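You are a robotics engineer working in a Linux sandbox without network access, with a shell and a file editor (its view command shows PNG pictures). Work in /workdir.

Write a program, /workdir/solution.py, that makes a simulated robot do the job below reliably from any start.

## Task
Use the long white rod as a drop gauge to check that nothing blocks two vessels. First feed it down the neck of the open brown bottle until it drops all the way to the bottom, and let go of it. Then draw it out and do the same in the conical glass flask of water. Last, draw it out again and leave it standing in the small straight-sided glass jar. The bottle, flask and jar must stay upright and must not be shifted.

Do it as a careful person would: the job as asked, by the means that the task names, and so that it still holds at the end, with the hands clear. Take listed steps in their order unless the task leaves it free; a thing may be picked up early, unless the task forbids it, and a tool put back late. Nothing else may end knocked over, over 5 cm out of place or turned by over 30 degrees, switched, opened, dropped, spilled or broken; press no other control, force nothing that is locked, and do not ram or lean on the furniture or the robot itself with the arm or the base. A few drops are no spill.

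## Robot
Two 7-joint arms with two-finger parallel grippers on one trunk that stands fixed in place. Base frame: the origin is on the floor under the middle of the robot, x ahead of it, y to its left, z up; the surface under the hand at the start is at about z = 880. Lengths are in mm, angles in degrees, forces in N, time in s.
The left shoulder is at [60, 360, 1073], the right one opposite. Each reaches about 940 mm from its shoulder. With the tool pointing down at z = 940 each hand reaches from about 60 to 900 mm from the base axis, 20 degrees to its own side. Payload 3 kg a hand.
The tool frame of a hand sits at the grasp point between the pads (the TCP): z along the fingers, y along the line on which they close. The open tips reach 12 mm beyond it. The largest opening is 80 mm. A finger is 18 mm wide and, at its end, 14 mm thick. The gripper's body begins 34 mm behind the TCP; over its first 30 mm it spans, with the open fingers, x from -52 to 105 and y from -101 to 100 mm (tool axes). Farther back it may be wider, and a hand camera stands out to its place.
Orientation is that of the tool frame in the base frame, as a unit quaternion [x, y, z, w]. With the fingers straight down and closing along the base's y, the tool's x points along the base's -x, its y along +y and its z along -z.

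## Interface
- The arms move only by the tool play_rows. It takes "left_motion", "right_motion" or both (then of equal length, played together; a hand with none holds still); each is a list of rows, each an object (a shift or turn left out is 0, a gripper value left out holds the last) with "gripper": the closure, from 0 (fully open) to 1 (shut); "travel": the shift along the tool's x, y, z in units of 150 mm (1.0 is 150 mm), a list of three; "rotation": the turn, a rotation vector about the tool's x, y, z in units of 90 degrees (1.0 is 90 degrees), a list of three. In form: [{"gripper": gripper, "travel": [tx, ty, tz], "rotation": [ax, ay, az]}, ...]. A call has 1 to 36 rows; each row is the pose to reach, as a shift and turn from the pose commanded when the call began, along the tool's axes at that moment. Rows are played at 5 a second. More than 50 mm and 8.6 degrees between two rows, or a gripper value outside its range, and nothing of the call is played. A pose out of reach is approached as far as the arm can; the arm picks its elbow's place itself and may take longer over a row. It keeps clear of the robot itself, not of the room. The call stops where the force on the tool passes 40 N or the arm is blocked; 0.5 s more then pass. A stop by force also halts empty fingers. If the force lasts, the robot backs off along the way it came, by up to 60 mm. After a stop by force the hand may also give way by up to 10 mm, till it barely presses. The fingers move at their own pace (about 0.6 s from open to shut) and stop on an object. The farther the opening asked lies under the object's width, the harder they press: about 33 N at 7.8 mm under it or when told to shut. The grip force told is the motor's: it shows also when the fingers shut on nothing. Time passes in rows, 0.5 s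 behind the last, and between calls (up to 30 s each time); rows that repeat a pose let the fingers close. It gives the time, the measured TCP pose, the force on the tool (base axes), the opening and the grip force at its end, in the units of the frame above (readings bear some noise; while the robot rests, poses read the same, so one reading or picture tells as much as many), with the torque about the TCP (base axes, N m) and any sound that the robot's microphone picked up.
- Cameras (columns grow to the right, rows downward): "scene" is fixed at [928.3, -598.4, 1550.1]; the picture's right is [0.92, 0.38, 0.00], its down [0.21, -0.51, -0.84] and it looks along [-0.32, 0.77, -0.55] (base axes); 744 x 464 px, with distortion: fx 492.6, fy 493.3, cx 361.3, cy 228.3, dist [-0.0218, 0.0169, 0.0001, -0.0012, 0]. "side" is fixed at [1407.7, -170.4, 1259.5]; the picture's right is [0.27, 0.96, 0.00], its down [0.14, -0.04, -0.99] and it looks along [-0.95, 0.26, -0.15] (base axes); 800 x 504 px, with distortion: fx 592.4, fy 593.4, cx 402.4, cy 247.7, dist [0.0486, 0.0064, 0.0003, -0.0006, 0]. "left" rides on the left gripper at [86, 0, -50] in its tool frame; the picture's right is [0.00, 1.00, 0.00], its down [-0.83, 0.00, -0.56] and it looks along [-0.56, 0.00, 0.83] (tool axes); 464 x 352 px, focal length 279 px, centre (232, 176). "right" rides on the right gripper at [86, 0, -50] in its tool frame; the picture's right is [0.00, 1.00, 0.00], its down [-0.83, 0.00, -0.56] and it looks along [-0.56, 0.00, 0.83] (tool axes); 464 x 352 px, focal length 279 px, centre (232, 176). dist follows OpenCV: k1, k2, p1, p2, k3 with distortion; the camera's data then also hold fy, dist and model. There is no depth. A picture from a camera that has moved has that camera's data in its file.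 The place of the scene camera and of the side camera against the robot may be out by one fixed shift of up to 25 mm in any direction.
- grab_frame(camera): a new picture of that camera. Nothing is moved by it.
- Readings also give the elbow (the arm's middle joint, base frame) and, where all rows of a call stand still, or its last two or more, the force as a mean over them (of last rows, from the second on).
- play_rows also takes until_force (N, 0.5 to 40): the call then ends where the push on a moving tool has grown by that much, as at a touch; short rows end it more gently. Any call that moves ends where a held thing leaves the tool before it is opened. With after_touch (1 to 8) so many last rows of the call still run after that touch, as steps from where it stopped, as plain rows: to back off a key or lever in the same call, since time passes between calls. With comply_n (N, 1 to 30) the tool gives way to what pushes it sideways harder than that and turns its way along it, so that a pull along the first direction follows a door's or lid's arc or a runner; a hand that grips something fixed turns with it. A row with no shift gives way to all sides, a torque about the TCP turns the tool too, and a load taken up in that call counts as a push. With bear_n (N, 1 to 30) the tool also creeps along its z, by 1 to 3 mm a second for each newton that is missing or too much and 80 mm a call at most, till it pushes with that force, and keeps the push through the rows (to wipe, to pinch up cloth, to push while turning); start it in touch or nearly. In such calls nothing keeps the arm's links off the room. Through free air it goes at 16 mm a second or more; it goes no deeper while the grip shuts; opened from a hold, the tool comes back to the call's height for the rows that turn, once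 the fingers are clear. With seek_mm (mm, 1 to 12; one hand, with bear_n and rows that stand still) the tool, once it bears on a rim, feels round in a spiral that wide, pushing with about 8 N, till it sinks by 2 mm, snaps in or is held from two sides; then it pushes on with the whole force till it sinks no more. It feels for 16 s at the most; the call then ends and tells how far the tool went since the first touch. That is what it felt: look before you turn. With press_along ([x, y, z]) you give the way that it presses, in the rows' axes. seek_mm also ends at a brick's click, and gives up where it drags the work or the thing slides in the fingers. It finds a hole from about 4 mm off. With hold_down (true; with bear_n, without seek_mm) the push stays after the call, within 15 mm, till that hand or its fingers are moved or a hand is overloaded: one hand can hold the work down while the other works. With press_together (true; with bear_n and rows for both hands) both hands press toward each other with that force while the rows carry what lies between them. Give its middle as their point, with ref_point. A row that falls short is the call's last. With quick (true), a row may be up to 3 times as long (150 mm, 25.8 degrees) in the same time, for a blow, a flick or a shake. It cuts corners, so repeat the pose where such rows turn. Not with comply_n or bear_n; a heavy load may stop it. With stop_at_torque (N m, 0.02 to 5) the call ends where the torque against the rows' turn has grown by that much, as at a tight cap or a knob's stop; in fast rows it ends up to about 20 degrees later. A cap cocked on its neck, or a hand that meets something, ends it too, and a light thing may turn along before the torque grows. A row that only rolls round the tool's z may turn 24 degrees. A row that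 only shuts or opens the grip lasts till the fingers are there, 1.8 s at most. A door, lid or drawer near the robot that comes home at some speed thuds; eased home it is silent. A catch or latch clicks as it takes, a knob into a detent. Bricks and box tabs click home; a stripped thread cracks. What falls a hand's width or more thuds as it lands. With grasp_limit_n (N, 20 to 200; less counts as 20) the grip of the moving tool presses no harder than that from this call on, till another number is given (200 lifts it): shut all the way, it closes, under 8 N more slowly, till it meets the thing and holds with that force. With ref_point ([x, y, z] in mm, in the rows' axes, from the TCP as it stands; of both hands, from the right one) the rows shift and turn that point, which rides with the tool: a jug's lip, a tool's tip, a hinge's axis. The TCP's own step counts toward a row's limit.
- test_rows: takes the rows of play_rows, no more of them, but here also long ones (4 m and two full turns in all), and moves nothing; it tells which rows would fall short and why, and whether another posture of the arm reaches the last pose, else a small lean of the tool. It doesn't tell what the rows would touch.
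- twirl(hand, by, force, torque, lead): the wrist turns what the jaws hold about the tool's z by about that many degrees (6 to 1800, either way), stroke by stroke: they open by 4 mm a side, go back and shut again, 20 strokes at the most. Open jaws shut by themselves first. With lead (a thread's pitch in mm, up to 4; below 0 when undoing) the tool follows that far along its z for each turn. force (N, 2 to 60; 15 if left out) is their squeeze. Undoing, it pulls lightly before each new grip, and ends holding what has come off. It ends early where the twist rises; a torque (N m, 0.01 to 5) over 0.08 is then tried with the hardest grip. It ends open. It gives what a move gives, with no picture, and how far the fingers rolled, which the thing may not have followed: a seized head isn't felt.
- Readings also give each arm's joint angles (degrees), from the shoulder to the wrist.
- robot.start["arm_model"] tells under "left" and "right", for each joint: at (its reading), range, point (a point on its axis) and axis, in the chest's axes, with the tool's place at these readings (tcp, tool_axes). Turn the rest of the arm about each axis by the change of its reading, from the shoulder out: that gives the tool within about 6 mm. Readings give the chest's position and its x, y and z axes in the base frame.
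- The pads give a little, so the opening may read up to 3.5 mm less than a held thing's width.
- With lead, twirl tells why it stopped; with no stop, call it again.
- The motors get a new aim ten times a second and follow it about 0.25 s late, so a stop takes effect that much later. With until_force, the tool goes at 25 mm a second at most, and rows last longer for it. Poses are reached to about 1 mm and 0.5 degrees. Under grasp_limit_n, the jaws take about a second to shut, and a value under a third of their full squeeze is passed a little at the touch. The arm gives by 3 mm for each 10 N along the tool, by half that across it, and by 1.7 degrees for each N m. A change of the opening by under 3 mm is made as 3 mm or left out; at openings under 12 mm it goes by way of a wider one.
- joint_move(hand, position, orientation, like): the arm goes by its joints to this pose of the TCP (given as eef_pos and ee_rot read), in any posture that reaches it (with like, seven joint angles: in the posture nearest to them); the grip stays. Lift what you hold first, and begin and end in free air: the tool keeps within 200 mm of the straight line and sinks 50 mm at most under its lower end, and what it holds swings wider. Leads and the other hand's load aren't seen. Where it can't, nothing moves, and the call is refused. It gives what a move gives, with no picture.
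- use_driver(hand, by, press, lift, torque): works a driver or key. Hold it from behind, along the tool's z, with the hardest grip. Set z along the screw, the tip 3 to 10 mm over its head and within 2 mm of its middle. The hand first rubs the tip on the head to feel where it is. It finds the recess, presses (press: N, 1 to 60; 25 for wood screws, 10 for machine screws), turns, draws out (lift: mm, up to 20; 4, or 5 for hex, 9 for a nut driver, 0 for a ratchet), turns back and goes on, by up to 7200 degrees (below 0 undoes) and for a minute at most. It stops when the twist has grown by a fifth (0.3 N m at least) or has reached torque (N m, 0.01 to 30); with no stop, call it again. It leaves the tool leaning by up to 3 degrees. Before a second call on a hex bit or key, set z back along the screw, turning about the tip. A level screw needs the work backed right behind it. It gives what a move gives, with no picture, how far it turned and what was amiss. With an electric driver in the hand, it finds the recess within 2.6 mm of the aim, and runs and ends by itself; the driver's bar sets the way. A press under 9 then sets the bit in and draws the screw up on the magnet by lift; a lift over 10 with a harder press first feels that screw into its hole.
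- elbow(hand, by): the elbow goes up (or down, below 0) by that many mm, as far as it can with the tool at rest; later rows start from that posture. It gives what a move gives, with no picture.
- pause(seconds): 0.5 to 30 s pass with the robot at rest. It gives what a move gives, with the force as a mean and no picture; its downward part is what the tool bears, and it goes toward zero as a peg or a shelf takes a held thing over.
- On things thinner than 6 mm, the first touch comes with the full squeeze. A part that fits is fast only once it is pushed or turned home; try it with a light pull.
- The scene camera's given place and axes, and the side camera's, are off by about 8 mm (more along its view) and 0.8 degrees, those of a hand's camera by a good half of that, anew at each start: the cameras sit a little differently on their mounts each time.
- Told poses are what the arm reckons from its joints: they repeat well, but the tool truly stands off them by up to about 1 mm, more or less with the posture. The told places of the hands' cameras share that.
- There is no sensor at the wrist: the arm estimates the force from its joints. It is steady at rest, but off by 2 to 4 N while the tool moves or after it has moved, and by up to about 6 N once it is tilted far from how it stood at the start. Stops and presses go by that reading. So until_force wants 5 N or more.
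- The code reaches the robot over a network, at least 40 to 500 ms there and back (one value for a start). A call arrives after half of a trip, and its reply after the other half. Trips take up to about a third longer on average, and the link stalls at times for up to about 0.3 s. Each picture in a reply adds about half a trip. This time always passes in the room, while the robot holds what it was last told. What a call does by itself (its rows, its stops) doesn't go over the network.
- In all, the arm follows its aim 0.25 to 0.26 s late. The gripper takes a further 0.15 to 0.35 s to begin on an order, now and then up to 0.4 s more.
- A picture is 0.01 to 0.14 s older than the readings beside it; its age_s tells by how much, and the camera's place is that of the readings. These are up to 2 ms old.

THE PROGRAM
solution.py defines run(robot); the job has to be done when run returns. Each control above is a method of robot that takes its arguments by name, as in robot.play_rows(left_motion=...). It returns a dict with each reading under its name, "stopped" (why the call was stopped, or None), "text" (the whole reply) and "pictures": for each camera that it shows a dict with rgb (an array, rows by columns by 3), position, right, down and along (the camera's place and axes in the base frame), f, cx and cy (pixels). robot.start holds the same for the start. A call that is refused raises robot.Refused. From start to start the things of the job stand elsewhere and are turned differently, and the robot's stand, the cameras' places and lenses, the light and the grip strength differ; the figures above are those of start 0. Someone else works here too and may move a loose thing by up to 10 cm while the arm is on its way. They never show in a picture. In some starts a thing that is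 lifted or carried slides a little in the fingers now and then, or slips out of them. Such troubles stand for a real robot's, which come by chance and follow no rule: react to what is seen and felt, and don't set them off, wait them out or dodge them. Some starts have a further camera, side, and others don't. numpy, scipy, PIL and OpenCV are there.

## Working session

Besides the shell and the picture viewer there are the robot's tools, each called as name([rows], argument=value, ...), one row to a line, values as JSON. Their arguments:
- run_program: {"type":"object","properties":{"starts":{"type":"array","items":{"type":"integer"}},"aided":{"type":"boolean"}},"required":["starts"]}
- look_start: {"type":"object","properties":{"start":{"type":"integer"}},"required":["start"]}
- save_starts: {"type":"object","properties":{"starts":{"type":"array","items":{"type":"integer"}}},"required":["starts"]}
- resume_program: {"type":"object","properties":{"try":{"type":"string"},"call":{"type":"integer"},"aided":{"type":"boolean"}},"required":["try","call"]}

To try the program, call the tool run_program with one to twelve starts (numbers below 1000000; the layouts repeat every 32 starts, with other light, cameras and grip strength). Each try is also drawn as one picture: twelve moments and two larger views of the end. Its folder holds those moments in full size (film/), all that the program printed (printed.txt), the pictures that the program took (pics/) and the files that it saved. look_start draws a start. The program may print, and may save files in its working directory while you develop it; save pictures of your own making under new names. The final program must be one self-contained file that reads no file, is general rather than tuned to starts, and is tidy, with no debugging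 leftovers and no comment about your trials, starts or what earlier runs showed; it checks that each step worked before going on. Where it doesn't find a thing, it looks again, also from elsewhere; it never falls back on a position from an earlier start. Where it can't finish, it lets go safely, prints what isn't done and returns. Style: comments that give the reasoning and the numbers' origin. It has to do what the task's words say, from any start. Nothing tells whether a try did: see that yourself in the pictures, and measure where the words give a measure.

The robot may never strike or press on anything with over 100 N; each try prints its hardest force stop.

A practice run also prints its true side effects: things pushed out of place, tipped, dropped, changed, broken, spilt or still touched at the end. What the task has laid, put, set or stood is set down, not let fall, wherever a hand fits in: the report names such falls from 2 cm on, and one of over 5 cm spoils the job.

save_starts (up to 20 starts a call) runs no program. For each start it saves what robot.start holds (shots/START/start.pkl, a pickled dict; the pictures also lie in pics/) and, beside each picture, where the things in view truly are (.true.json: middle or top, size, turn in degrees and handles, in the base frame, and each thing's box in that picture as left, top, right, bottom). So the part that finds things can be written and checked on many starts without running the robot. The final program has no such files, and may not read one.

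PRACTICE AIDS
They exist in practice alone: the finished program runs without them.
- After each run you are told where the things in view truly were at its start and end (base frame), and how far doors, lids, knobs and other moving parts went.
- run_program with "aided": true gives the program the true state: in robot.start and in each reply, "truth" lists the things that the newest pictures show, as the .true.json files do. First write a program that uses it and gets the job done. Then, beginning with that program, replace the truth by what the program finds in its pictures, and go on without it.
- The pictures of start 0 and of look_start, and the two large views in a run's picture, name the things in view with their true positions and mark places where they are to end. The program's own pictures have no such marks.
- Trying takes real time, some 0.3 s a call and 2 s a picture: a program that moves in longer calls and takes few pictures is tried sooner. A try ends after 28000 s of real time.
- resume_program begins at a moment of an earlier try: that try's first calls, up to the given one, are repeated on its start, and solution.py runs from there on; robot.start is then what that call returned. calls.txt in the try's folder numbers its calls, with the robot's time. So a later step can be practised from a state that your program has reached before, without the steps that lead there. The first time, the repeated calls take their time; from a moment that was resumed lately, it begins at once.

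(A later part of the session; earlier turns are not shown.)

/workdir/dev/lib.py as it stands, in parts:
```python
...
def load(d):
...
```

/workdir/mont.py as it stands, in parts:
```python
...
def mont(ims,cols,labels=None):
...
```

View /workdir/runs/020_start111/film.png

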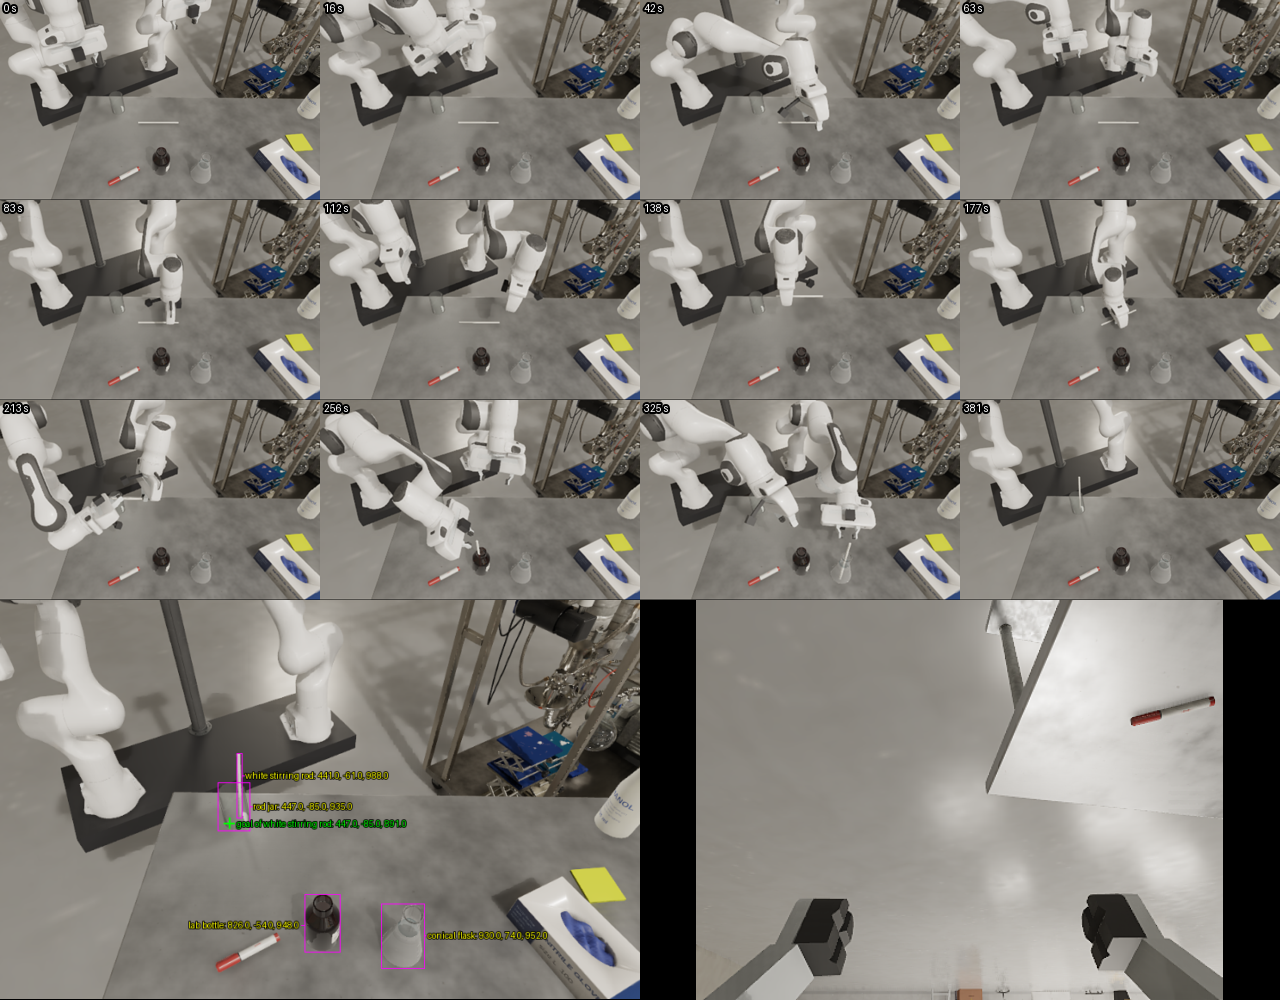

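```bash
cd /workdir/runs; for s in 102 104 105 109 110; do echo == $s; ls 020_start$s/pics/*.png | xargs -n1 basename | tr '\n' ' '; echo; grep -n grab_frame 020_start$s/calls.txt | cut -d: -f1 | tr '\n' ' '; echo; done; cat 020_start102/pics/050_right.json; head -3 020_start102/calls.txt; grep -h -B14 -A3 "did not close" 01[789]_*/trace.txt | cut -c1-260 | head -90
```

```text
== 102
000_left.png 000_right.png 000_scene.png 000_side.png 002_left.png 004_right.png 007_left.png 009_right.png 011_left.png 014_right.png 016_left.png 019_right.png 021_left.png 023_right.png 026_left.png 028_left.png 031_left.png 033_left.png 036_left.png 038_right.png 041_left.png 043_right.png 050_right.png 066_left.png 069_right.png 072_left.png 074_right.png 081_right.png 092_left.png 093_right.png 117_right.png 118_left.png 120_right.png 121_left.png 130_right.png 131_left.png 138_right.png 139_left.png 145_right.png 146_left.png 153_right.png 154_left.png 163_right.png 164_left.png 169_right.png 170_left.png 176_right.png 177_left.png 184_right.png 185_left.png 193_right.png 194_left.png 
2 4 6 8 10 12 14 16 18 20 22 24 26 28 30 32 34 36 41 53 56 58 60 65 73 74 91 92 94 95 102 103 109 110 115 116 122 123 130 131 136 137 142 143 149 150 157 158 
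== 104
000_left.png 000_right.png 000_scene.png 000_side.png 002_left.png 004_right.png 007_left.png 009_right.png 011_left.png 014_right.png 016_left.png 018_right.png 021_left.png 023_right.png 026_left.png 028_left.png 032_left.png 035_left.png 039_left.png 043_right.png 045_left.png 048_left.png 055_right.png 069_left.png 073_right.png 075_left.png 078_right.png 084_right.png 096_left.png 097_right.png 115_right.png 116_left.png 125_right.png 126_left.png 134_right.png 135_left.png 141_right.png 142_left.png 149_right.png 150_left.png 159_right.png 160_left.png 168_right.png 169_left.png 174_right.png 175_left.png 182_right.png 183_left.png 191_right.png 192_left.png 
2 4 6 8 10 12 14 16 18 20 22 24 27 29 32 35 37 39 44 55 58 60 62 67 76 77 92 93 100 101 108 109 114 115 121 122 129 130 137 138 143 144 150 151 158 159 
== 105
000_left.png 000_right.png 000_scene.png 000_side.png 002_left.png 004_right.png 007_left.png 009_right.png 011_left.png 014_right.png 016_left.png 018_right.png 021_left.png 023_right.png 026_right.png 028_right.png 031_left.png 033_left.png 036_left.png 038_left.png 042_left.png 044_left.png 052_left.png 066_left.png 069_right.png 071_left.png 074_left.png 081_left.png 093_right.png 094_left.png 113_left.png 114_right.png 123_left.png 124_right.png 131_right.png 132_left.png 138_right.png 139_left.png 147_right.png 148_left.png 157_right.png 158_left.png 167_right.png 168_left.png 173_right.png 174_left.png 181_right.png 182_left.png 190_right.png 191_left.png 
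2 4 6 8 10 12 14 16 18 20 22 24 26 28 30 32 35 37 42 53 55 57 59 64 73 74 89 90 97 98 104 105 110 111 118 119 126 127 135 136 141 142 148 149 156 157 
== 109
000_left.png 000_right.png 000_scene.png 000_side.png 002_left.png 004_right.png 007_left.png 009_right.png 012_left.png 014_right.png 016_left.png 019_right.png 021_left.png 024_right.png 026_left.png 029_left.png 032_left.png 034_right.png 037_left.png 040_right.png 043_left.png 046_right.png 053_right.png 069_left.png 072_right.png 075_left.png 078_left.png 085_right.png 096_left.png 100_right.png 102_right.png 104_left.png 111_right.png 121_left.png 122_right.png 136_right.png 137_left.png 139_right.png 140_left.png 149_right.png 150_left.png 158_right.png 159_left.png 165_right.png 166_left.png 172_right.png 173_left.png 175_right.png 176_left.png 184_right.png 185_left.png 190_right.png 191_left.png 197_right.png 198_left.png 205_right.png 206_left.png 214_right.png 215_left.png 
2 4 6 8 10 12 14 16 18 20 22 24 26 28 30 33 35 38 43 55 58 60 62 67 76 79 81 83 88 96 97 109 110 112 113 120 121 128 129 134 135 140 141 143 144 151 152 157 158 163 164 170 171 178 179 
== 110
000_left.png 000_right.png 000_scene.png 000_side.png 002_left.png 004_right.png 007_left.png 009_right.png 011_left.png 014_right.png 016_left.png 018_right.png 021_left.png 023_right.png 026_left.png 028_left.png 031_left.png 033_right.png 037_right.png 039_left.png 042_left.png 044_left.png 052_right.png 067_left.png 071_right.png 073_left.png 076_left.png 084_right.png 096_left.png 097_right.png 114_right.png 115_left.png 124_right.png 125_left.png 133_right.png 134_left.png 140_right.png 141_left.png 148_right.png 149_left.png 158_right.png 159_left.png 164_right.png 165_left.png 171_right.png 172_left.png 178_right.png 179_left.png 187_right.png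 188_left.png 
2 4 6 8 10 12 14 16 18 20 22 24 26 28 31 33 35 37 42 54 57 59 61 67 76 77 91 92 99 100 107 108 113 114 120 121 128 129 134 135 140 141 146 147 154 155 
{"position": [603.6, -22.6, 1013.7], "right": [-0.8637, 0.504, 0.0025], "down": [0.4179, 0.7135, 0.5624], "along": [0.2817, 0.4868, -0.8269], "f": 278.9, "cx": 232.0, "cy": 176.0, "age_s": 0.075}1 1.7 s joint_move
2 1.9 s grab_frame
3 4.0 s joint_move
35 63.1 joint_move left swing<look<look_twice<find_lying<find_missing  p=[686.9, 173.2, 1086.1] F=[-1.3, -1.0, 0.1] o=80.0 g=0.2 q=[11, 20, 4, 89, 9, 74, -108] ROD [620.0, 53.0, 884.0] -30.0 90
36 63.1 grab_frame left snap<look<look_twice<find_lying<find_missing  ROD [620.0, 53.0, 884.0] -30.0 90
   FIT lying q=0.85 lat=2.3 along=-0.6 dtilt=0.0
37 66.5 play_rows left jaws<pick_up  p=[686.8, 173.2, 1086.1] F=[-1.3, -0.8, 0.2] o=35.6 g=0.0 q=[11, 20, 4, 89, 9, 74, -108] ROD [620.0, 53.0, 884.0] -30.0 90
38 71.0 joint_move right swing<park<travel_alone<pick_up  p=[391.1, -480.1, 1338.5] F=[-2.6, -0.6, -0.6] o=80.0 g=0.1 q=[-20, -45, 0, 125, 0, 80, 0] ROD [620.0, 53.0, 884.0] -30.0 90
39 76.5 joint_move left swing<travel_alone<pick_up  p=[643.7, 97.5, 1077.4] F=[-0.6, 1.6, 0.3] o=35.6 g=0.1 q=[23, 16, 2, 97, 0, 68, 84] ROD [620.0, 53.0, 884.0] -30.0 90
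40 82.0 play_rows left glide<pick_up  p=[643.6, 97.8, 962.0] F=[-1.2, -0.1, 1.3] o=35.6 g=0.0 q=[23, 22, 2, 105, -1, 53, 84] ROD [620.0, 53.0, 884.0] -30.0 90
41 82.0 grab_frame left snap<pick_up  ROD [620.0, 53.0, 884.0] -30.0 90
   FIT lying q=0.80 lat=1.1 along=5.4 dtilt=-0.0
42 85.7 play_rows left glide<pick_up  p=[641.2, 93.1, 898.3] F=[0.4, 1.3, 2.1] o=35.6 g=0.0 q=[23, 28, 2, 107, -1, 46, 85] ROD [541.0, 98.0, 884.0] -30.0 90 MOVED white stirring rod [620.0, 53.0, 884.0]->[541.0, 98.0, 884.0]
43 88.7 play_rows left glide<shift<pick_up stopped in row 11 (left hand): the force on the tool changed by as much as was asked; the commanded pose now lies on the row's line, as far along as the tool got p=[641.9, 92.9, 892.9] F=[0.2, 1.4, 1.8] o=35.4 g=0.1 q
44 89.8 play_rows left glide<shift<pick_up  p=[641.6, 92.9, 893.7] F=[0.0, 1.2, 0.8] o=35.6 g=0.1 q=[23, 28, 2, 107, -1, 45, 85] ROD [541.0, 98.0, 884.0] -30.0 90
45 92.1 play_rows left jaws<grip<pick_up  p=[641.8, 92.9, 893.6] F=[-0.3, 1.2, 0.6] o=0.0 g=30.4 q=[23, 28, 2, 106, -1, 46, 85] ROD [541.0, 98.0, 884.0] -30.0 90
46 94.5 play_rows left jaws<grip<pick_up  p=[641.7, 92.9, 893.6] F=[-0.4, 1.1, 0.7] o=36.1 g=0.0 q=[23, 28, 2, 106, -1, 46, 85] ROD [541.0, 98.0, 884.0] -30.0 90
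   PRINT Setback: the fingers did not close on the rod.
47 96.2 play_rows left jaws<let_go<back_off  p=[641.7, 92.9, 893.6] F=[-0.5, 1.1, 0.6] o=36.1 g=0.0 q=[23, 28, 2, 106, -1, 46, 85] ROD [541.0, 98.0, 884.0] -30.0 90
48 97.9 play_rows left glide<shift<let_go<back_off  p=[641.3, 93.1, 943.6] F=[-2.6, -0.1, -1.2] o=36.1 g=0.0 q=[23, 24, 2, 105, -1, 51, 85] ROD [541.0, 98.0, 884.0] -30.0 90
49 100.9 joint_move left swing<park<back_off  p=[390.6, 480.0, 1338.3] F=[0.8, -0.4, 0.1] o=36.1 g=0.1 q=[-19, -45, 0, 125, 0, 80, 0] ROD [541.0, 98.0, 884.0] -30.0 90
--
36 65.7 joint_move right swing<look<look_twice<find_lying<find_missing  p=[517.6, -130.0, 1144.0] F=[0.4, -0.4, 0.0] o=80.1 g=0.3 q=[30, -12, -5, 123, 7, 63, -53] ROD [570.0, 53.0, 884.0] -30.0 90
37 65.7 grab_frame right snap<look<look_twice<find_lying<find_missing  ROD [570.0, 53.0, 884.0] -30.0 90
   FIT lying q=0.87 lat=0.2 along=-1.8 dtilt=-0.0
38 69.3 play_rows right jaws<pick_up  p=[517.5, -130.3, 1144.0] F=[0.4, -0.4, -0.3] o=36.6 g=0.0 q=[29, -12, -5, 123, 7, 63, -53] ROD [570.0, 53.0, 884.0] -30.0 90
39 71.9 joint_move left swing<park<travel_alone<pick_up  p=[391.3, 480.7, 1338.3] F=[0.6, 0.0, 0.3] o=80.1 g=0.1 q=[-19, -45, 0, 125, 0, 80, 0] ROD [570.0, 53.0, 884.0] -30.0 90
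40 74.4 joint_move right swing<travel_alone<pick_up  p=[596.1, 98.3, 1077.4] F=[-0.8, 0.6, 0.2] o=36.6 g=0.1 q=[39, 29, 2, 77, -1, 74, -19] ROD [570.0, 53.0, 884.0] -30.0 90
41 80.1 play_rows right glide<pick_up  p=[595.7, 96.9, 961.7] F=[-1.0, 2.1, 0.9] o=36.6 g=0.2 q=[38, 33, 3, 87, -2, 60, -18] ROD [570.0, 53.0, 884.0] -30.0 90
42 80.1 grab_frame right snap<pick_up  ROD [570.0, 53.0, 884.0] -30.0 90
   FIT lying q=0.82 lat=1.2 along=0.2 dtilt=-0.0
43 84.0 play_rows right glide<pick_up  p=[593.5, 97.0, 898.4] F=[-1.4, 1.7, -0.9] o=36.6 g=0.1 q=[38, 38, 3, 90, -2, 53, -18] ROD [613.0, 5.0, 884.0] -29.0 90 MOVED white stirring rod [570.0, 53.0, 884.0]->[613.0, 5.0, 884.0]
44 87.1 play_rows right glide<shift<pick_up stopped in row 11 (right hand): the force on the tool changed by as much as was asked; the commanded pose now lies on the row's line, as far along as the tool got p=[593.7, 96.9, 892.4] F=[-0.9, 1.1, 0.0] o=36.6 g=0.
45 88.3 play_rows right glide<shift<pick_up  p=[593.5, 96.9, 893.6] F=[-0.9, 1.2, -0.4] o=36.6 g=0.1 q=[38, 38, 3, 90, -2, 52, -18] ROD [613.0, 5.0, 884.0] -29.0 90
46 90.5 play_rows right jaws<grip<pick_up  p=[593.6, 96.9, 893.6] F=[-1.3, 1.2, -0.4] o=0.0 g=18.4 q=[38, 38, 3, 90, -2, 52, -18] ROD [613.0, 5.0, 884.0] -29.0 90
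47 92.8 play_rows right jaws<grip<pick_up  p=[593.6, 96.9, 893.6] F=[-1.2, 1.0, -0.4] o=36.0 g=0.0 q=[38, 38, 3, 90, -2, 52, -18] ROD [613.0, 5.0, 884.0] -29.0 90
   PRINT Setback: the fingers did not close on the rod.
48 94.6 play_rows right jaws<let_go<back_off  p=[593.6, 96.9, 893.6] F=[-1.1, 1.1, -0.4] o=36.0 g=0.0 q=[38, 38, 3, 90, -2, 52, -18] ROD [613.0, 5.0, 884.0] -29.0 90
49 96.5 play_rows right glide<shift<let_go<back_off  p=[593.8, 97.1, 944.1] F=[-0.8, 2.2, -0.9] o=36.0 g=0.1 q=[38, 34, 3, 88, -2, 57, -18] ROD [613.0, 5.0, 884.0] -29.0 90
50 99.4 joint_move right swing<swing<park<back_off  p=[618.9, -257.4, 1212.3] F=[-0.9, 1.5, 0.2] o=36.0 g=0.0 q=[14, -5, -3, 107, -2, 69, -9] ROD [613.0, 5.0, 884.0] -29.0 90
--
37 65.8 grab_frame left snap<look<look_twice<find_lying<find_missing  ROD [365.0, 512.0, 884.0] 15.0 90
   FIT lying q=0.97 lat=0.1 along=0.7 dtilt=-0.0
38 69.2 play_rows left jaws<pick_up  p=[477.8, 579.1, 1085.9] F=[-0.6, -0.3, -0.2] o=36.1 g=0.1 q=[-22, -8, -5, 124, 0, 74, -177] ROD [365.0, 512.0, 884.0] 15.0 90
39 72.0 joint_move right swing<swing<park<travel_alone<pick_up  p=[518.6, -170.8, 1264.7] F=[-3.2, -0.5, -0.6] o=80.0 g=0.1 q=[17, -20, 4, 115, 3, 71, -23] ROD [365.0, 512.0, 884.0] 15.0 90
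40 74.7 joint_move right swing<swing<park<travel_alone<pick_up  p=[390.6, -480.6, 1338.5] F=[-2.7, 1.2, -0.9] o=80.0 g=0.0 q=[-19, -45, 0, 125, 0, 80, 0] ROD [365.0, 512.0, 884.0] 15.0 90
41 81.4 joint_move left swing<travel_alone<pick_up  p=[351.8, 559.8, 1077.2] F=[0.9, 0.0, -0.5] o=36.1 g=0.1 q=[-43, -36, 8, 151, 5, 64, 67] ROD [365.0, 512.0, 884.0] 15.0 90
42 86.9 play_rows left glide<pick_up  p=[351.3, 559.7, 961.5] F=[-0.9, -0.3, 0.8] o=36.1 g=0.1 q=[-42, -25, 9, 162, 5, 43, 67] ROD [365.0, 512.0, 884.0] 15.0 90
43 86.9 grab_frame left snap<pick_up  ROD [365.0, 512.0, 884.0] 15.0 90
   FIT lying q=0.78 lat=0.4 along=2.7 dtilt=-0.0
44 90.7 play_rows left glide<pick_up  p=[353.0, 557.5, 899.6] F=[-1.2, 1.0, 1.8] o=36.1 g=0.1 q=[-42, -14, 10, 164, 5, 29, 68] ROD [279.0, 506.0, 884.0] 16.0 90 MOVED white stirring rod [365.0, 512.0, 884.0]->[279.0, 506.0, 884.0]
45 93.7 play_rows left glide<shift<pick_up stopped in row 12 (left hand): the force on the tool changed by as much as was asked; the commanded pose now lies on the row's line, as far along as the tool got p=[353.5, 557.5, 892.0] F=[-2.2, 1.7, 1.2] o=36.1 g=0.1
46 94.9 play_rows left glide<shift<pick_up  p=[353.4, 557.2, 893.1] F=[-1.5, 1.5, 0.0] o=36.1 g=0.1 q=[-42, -13, 10, 165, 5, 28, 68] ROD [279.0, 506.0, 884.0] 16.0 90
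47 97.2 play_rows left jaws<grip<pick_up  p=[353.4, 557.3, 893.0] F=[-1.4, 1.6, -0.2] o=0.0 g=17.4 q=[-42, -13, 10, 165, 5, 28, 68] ROD [279.0, 506.0, 884.0] 16.0 90
48 99.6 play_rows left jaws<grip<pick_up  p=[353.4, 557.3, 893.0] F=[-1.4, 1.5, -0.2] o=36.1 g=0.1 q=[-42, -13, 10, 165, 5, 28, 68] ROD [279.0, 506.0, 884.0] 16.0 90
   PRINT Setback: the fingers did not close on the rod.
49 101.3 play_rows left jaws<let_go<back_off  p=[353.4, 557.3, 893.0] F=[-1.5, 1.6, -0.2] o=36.1 g=0.0 q=[-42, -13, 10, 165, 5, 28, 68] ROD [279.0, 506.0, 884.0] 16.0 90
50 103.0 play_rows left glide<shift<let_go<back_off  p=[352.5, 557.3, 943.5] F=[-0.5, -0.2, -2.2] o=36.1 g=0.0 q=[-42, -22, 9, 163, 6, 39, 68] ROD [279.0, 506.0, 884.0] 16.0 90
51 105.6 joint_move left swing<park<back_off  p=[390.9, 480.1, 1339.0] F=[-0.5, 1.5, -1.0] o=36.1 g=0.1 q=[-19, -45, -1, 125, -1, 80, 0] ROD [279.0, 506.0, 884.0] 16.0 90
--
45 71.3 grab_frame left snap<look<look_twice<find_lying<find_missing  ROD [570.0, 53.0, 884.0] -30.0 90
   FIT lying q=0.48 lat=4.1 along=1.2 dtilt=-0.0
46 74.8 play_rows right jaws<pick_up  p=[790.5, -298.4, 1146.9] F=[0.1, 1.2, -0.1] o=35.7 g=0.0 q=[0, 34, 3, 59, 8, 84, -73] ROD [570.0, 53.0, 884.0] -30.0 90
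47 77.3 joint_move left swing<swing<park<travel_alone<pick_up  p=[572.0, 335.3, 1269.0] F=[-0.2, -0.8, -0.7] o=79.9 g=0.0 q=[4, -16, 0, 110, -2, 74, -68] ROD [570.0, 53.0, 884.0] -30.0 90
48 79.8 joint_move left swing<swing<park<travel_alone<pick_up  p=[391.4, 480.9, 1337.8] F=[-0.7, 0.5, -1.5] o=79.9 g=0.0 q=[-20, -45, 0, 125, 0, 80, 0] ROD [570.0, 53.0, 884.0] -30.0 90
49 82.8 joint_move right swing<travel_alone<pick_up  p=[591.3, 96.8, 1077.2] F=[-0.2, 1.7, 0.2] o=35.7 g=0.1 q=[38, 28, 3, 78, -1, 74, -18] ROD [570.0, 53.0, 884.0] -30.0 90
50 89.0 play_rows right glide<pick_up  p=[591.3, 96.9, 961.4] F=[0.8, 1.0, 0.8] o=35.7 g=0.1 q=[38, 33, 3, 88, -2, 59, -18] ROD [570.0, 53.0, 884.0] -30.0 90
51 89.0 grab_frame right snap<pick_up  ROD [570.0, 53.0, 884.0] -30.0 90
   FIT lying q=0.79 lat=0.6 along=8.2 dtilt=0.0
52 92.7 play_rows right glide<pick_up  p=[590.2, 89.7, 898.9] F=[0.9, 2.8, 0.4] o=35.7 g=0.0 q=[37, 37, 4, 92, -2, 52, -18] ROD [617.0, 10.0, 884.0] -29.0 90 MOVED white stirring rod [570.0, 53.0, 884.0]->[617.0, 10.0, 884.0]
53 95.8 play_rows right glide<shift<pick_up stopped in row 12 (right hand): the force on the tool changed by as much as was asked; the commanded pose now lies on the row's line, as far along as the tool got p=[590.2, 89.8, 892.6] F=[0.2, 2.8, 0.6] o=35.7 g=0.0
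54 96.9 play_rows right glide<shift<pick_up  p=[590.3, 89.7, 893.6] F=[0.1, 2.4, -0.1] o=35.7 g=0.1 q=[37, 37, 4, 92, -3, 52, -18] ROD [617.0, 10.0, 884.0] -29.0 90
55 99.0 play_rows right jaws<grip<pick_up  p=[590.3, 89.7, 893.6] F=[0.2, 2.4, -0.1] o=0.0 g=18.7 q=[37, 37, 4, 92, -3, 52, -18] ROD [617.0, 10.0, 884.0] -29.0 90
56 101.3 play_rows right jaws<grip<pick_up  p=[590.4, 89.7, 893.6] F=[0.2, 2.5, -0.1] o=36.0 g=0.1 q=[37, 37, 4, 92, -3, 52, -18] ROD [617.0, 10.0, 884.0] -29.0 90
   PRINT Setback: the fingers did not close on the rod.
57 103.0 play_rows right jaws<let_go<back_off  p=[590.3, 89.7, 893.6] F=[0.2, 2.5, -0.1] o=36.0 g=0.0 q=[37, 37, 4, 92, -3, 52, -18] ROD [617.0, 10.0, 884.0] -29.0 90
58 104.9 play_rows right glide<shift<let_go<back_off  p=[590.2, 89.5, 944.3] F=[0.9, 2.3, -1.3] o=36.0 g=0.0 q=[37, 33, 4, 90, -2, 57, -18] ROD [617.0, 10.0, 884.0] -29.0 90
59 106.7 joint_move right swing<park<back_off  p=[611.4, 110.3, 1096.6] F=[-0.2, 1.0, -1.1] o=36.0 g=0.2 q=[37, 34, 5, 66, -3, 80, -18] ROD [617.0, 10.0, 884.0] -29.0 90
--
59 112.9 joint_move left swing<look<look_twice<find_lying<find_missing  p=[719.9, 218.2, 1086.3] F=[0.3, -0.1, 1.7] o=80.2 g=0.1 q=[9, 26, 2, 79, 7, 80, -127] ROD [629.0, 120.0, 884.0] -31.0 90
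60 112.9 grab_frame left snap<look<look_twice<find_lying<find_missing  ROD [629.0, 120.0, 884.0] -31.0 90
   FIT lying q=0.82 lat=0.5 along=0.5 dtilt=-0.0
61 116.0 play_rows right jaws<pick_up  p=[498.4, -17.8, 1255.0] F=[0.8, -0.6, -0.9] o=35.7 g=0.1 q=[34, 3, 5, 87, -1, 94, -7] ROD [629.0, 120.0, 884.0] -31.0 90
62 120.6 joint_move left swing<park<travel_alone<pick_up  p=[391.4, 480.2, 1338.9] F=[1.6, -1.1, -1.0] o=80.2 g=0.1 q=[-20, -45, 0, 125, 0, 80, 0] ROD [629.0, 120.0, 884.0] -31.0 90
63 122.5 joint_move right swing<travel_alone<pick_up  p=[652.2, 161.5, 1079.8] F=[1.6, 2.0, -0.4] o=35.7 g=0.1 q=[40, 38, 1, 65, 5, 62, -21] ROD [629.0, 120.0, 884.0] -31.0 90
64 128.0 play_rows right glide<pick_up  p=[652.7, 160.6, 962.8] F=[2.3, 3.1, 0.5] o=35.7 g=0.0 q=[39, 43, 2, 75, 5, 48, -22] ROD [629.0, 120.0, 884.0] -31.0 90
65 128.0 grab_frame right snap<pick_up  ROD [629.0, 120.0, 884.0] -31.0 90
   FIT lying q=0.61 lat=2.3 along=0.5 dtilt=-0.0
66 131.5 play_rows right glide<pick_up  p=[651.4, 161.7, 901.8] F=[2.7, -0.7, 0.0] o=35.7 g=0.0 q=[39, 47, 2, 77, 5, 42, -22] ROD [583.0, 163.0, 884.0] -24.0 90 MOVED white stirring rod [629.0, 120.0, 884.0]->[583.0, 163.0, 884.0]
67 134.6 play_rows right glide<shift<pick_up stopped in row 12 (right hand): the force on the tool changed by as much as was asked; the commanded pose now lies on the row's line, as far along as the tool got p=[651.6, 161.6, 894.2] F=[0.5, 2.1, 0.2] o=35.7 g=0
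68 135.7 play_rows right glide<shift<pick_up  p=[651.6, 161.4, 895.2] F=[1.4, 1.4, -0.4] o=35.7 g=0.1 q=[39, 48, 2, 77, 5, 41, -22] ROD [583.0, 163.0, 884.0] -24.0 90
69 137.8 play_rows right jaws<grip<pick_up  p=[651.6, 161.4, 895.2] F=[1.4, 1.4, -0.4] o=0.0 g=17.0 q=[39, 48, 2, 77, 5, 41, -22] ROD [583.0, 163.0, 884.0] -24.0 90
70 139.8 play_rows right jaws<grip<pick_up  p=[651.6, 161.4, 895.2] F=[1.5, 1.3, -0.5] o=36.1 g=0.0 q=[39, 48, 2, 77, 5, 41, -22] ROD [583.0, 163.0, 884.0] -24.0 90
```

```bash
cd /workdir/dev; cat mont.py ../mont.py 2>/dev/null | head -30; cat > verify.py <<'E'
"""Montage of the watching camera's picture after each letting go, from an unaided try's folder."""
import sys,glob,json,os,re,numpy as np,cv2
sys.path[:0]=['/workdir','/workdir/dev']
from mont import mont
def pics(d):
    calls=[l.split()[3] for l in open(d+'/calls.txt') if len(l.split())>3]
    files=[f for f in sorted(glob.glob(d+'/pics/*.png')) if not os.path.basename(f).startswith('000')]
    idx=[i for i,c in enumerate(calls) if c=='grab_frame']
    assert len(idx)==len(files),(d,len(idx),len(files))
    return calls,dict(zip(idx,files))
def proj(f,p):
    c=json.load(open(f[:-4]+'.json')); v=np.array(p)-c['position']
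    return np.array([c['cx'],c['cy']])+c['f']*np.array([v@c['right'],v@c['down']])/(v@c['along'])
if __name__=='__main__':
    ims=[];labels=[]
    for d in sys.argv[2:]:
        calls,files=pics(d)
        rel=[i for i in files if i+1 in files and calls[i-6:i]==['play_rows']*6]
        print(os.path.basename(d),[i+1 for i in rel])
        for i in rel:
            im=cv2.imread(files[i])[:,:,::-1]
            ims.append(cv2.resize(im[:300,132:332],None,fx=1.25,fy=1.25,interpolation=cv2.INTER_CUBIC) if 0 else cv2.resize(im[:,122:342],None,fx=1.1,fy=1.1,interpolation=cv2.INTER_CUBIC)); labels.append(os.path.basename(d)[9:]+f' #{i+1}')
    cv2.imwrite(sys.argv[1],mont(ims,6,labels)[:,:,::-1])
E
python3 verify.py /tmp/v1.png ../runs/020_start10[0-5]; python3 verify.py /tmp/v2.png ../runs/020_start10[6-9] ../runs/020_start11[01]
python3 - <<'E'
import sys; sys.path[:0]=['/workdir','/workdir/dev']
from verify import *
ims=[];labels=[]
start={102:(620,3),104:(620,53),105:(670,53),109:(620,53),110:(620,103)}
for s,(x,y) in start.items():
    d=f'/workdir/runs/020_start{s}'; calls,files=pics(d)
    picks=[i for i in files if calls[i-1]=='play_rows' and calls[i+1:i+5]==['play_rows']*4 and i-1 not in files]
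    after=[i for i in files if i>picks[0]][0]
    for i,l in((picks[0],'before the miss'),(after,'after the miss')):
        im=cv2.imread(files[i])[:,:,::-1].copy()
        for t in np.linspace(-100,100,11):
            p=proj(files[i],[x+t*np.cos(np.radians(-30)+np.pi/2),y+t*np.sin(np.radians(-30)+np.pi/2),884]); cv2.circle(im,p.astype(int).tolist(),2,(255,0,0),-1)
        ims.append(im);labels.append(f'{s} {l}')
cv2.imwrite('/tmp/v3.png',mont(ims,4,labels)[:,:,::-1])
E
```

```text
import sys,pickle,numpy as np,cv2
def mont(ims,cols,labels=None):
    h=max(i.shape[0] for i in ims); w=max(i.shape[1] for i in ims)
    rows=(len(ims)+cols-1)//cols
    M=np.zeros((rows*h,cols*w,3),np.uint8)
    for k,i in enumerate(ims):
        i=i.copy()
        if labels: cv2.putText(i,str(labels[k]),(5,20),0,0.7,(255,255,0),2)
        M[k//cols*h:k//cols*h+i.shape[0],k%cols*w:k%cols*w+i.shape[1]]=i
    return M
if __name__=='__main__':
    cam=sys.argv[1]; ss=[int(a) for a in sys.argv[3:]]
    ims=[pickle.load(open(f'shots/{s}/start.pkl','rb'))['pictures'][cam]['rgb'] for s in ss]
    cv2.imwrite('/tmp/m.png',mont(ims,int(sys.argv[2]),ss)[:,:,::-1])
020_start100 [73, 100, 127]
020_start101 [87, 114, 142]
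020_start102 [102, 130, 157]
020_start103 [76, 102, 131]
020_start104 [100, 129, 158]
020_start105 [97, 126, 156]
020_start106 [73, 99, 127]
020_start107 [71, 98, 125]
020_start108 [75, 105, 132]
020_start109 [120, 151, 178]
020_start110 [99, 128, 154]
020_start111 [116, 143, 169]
```

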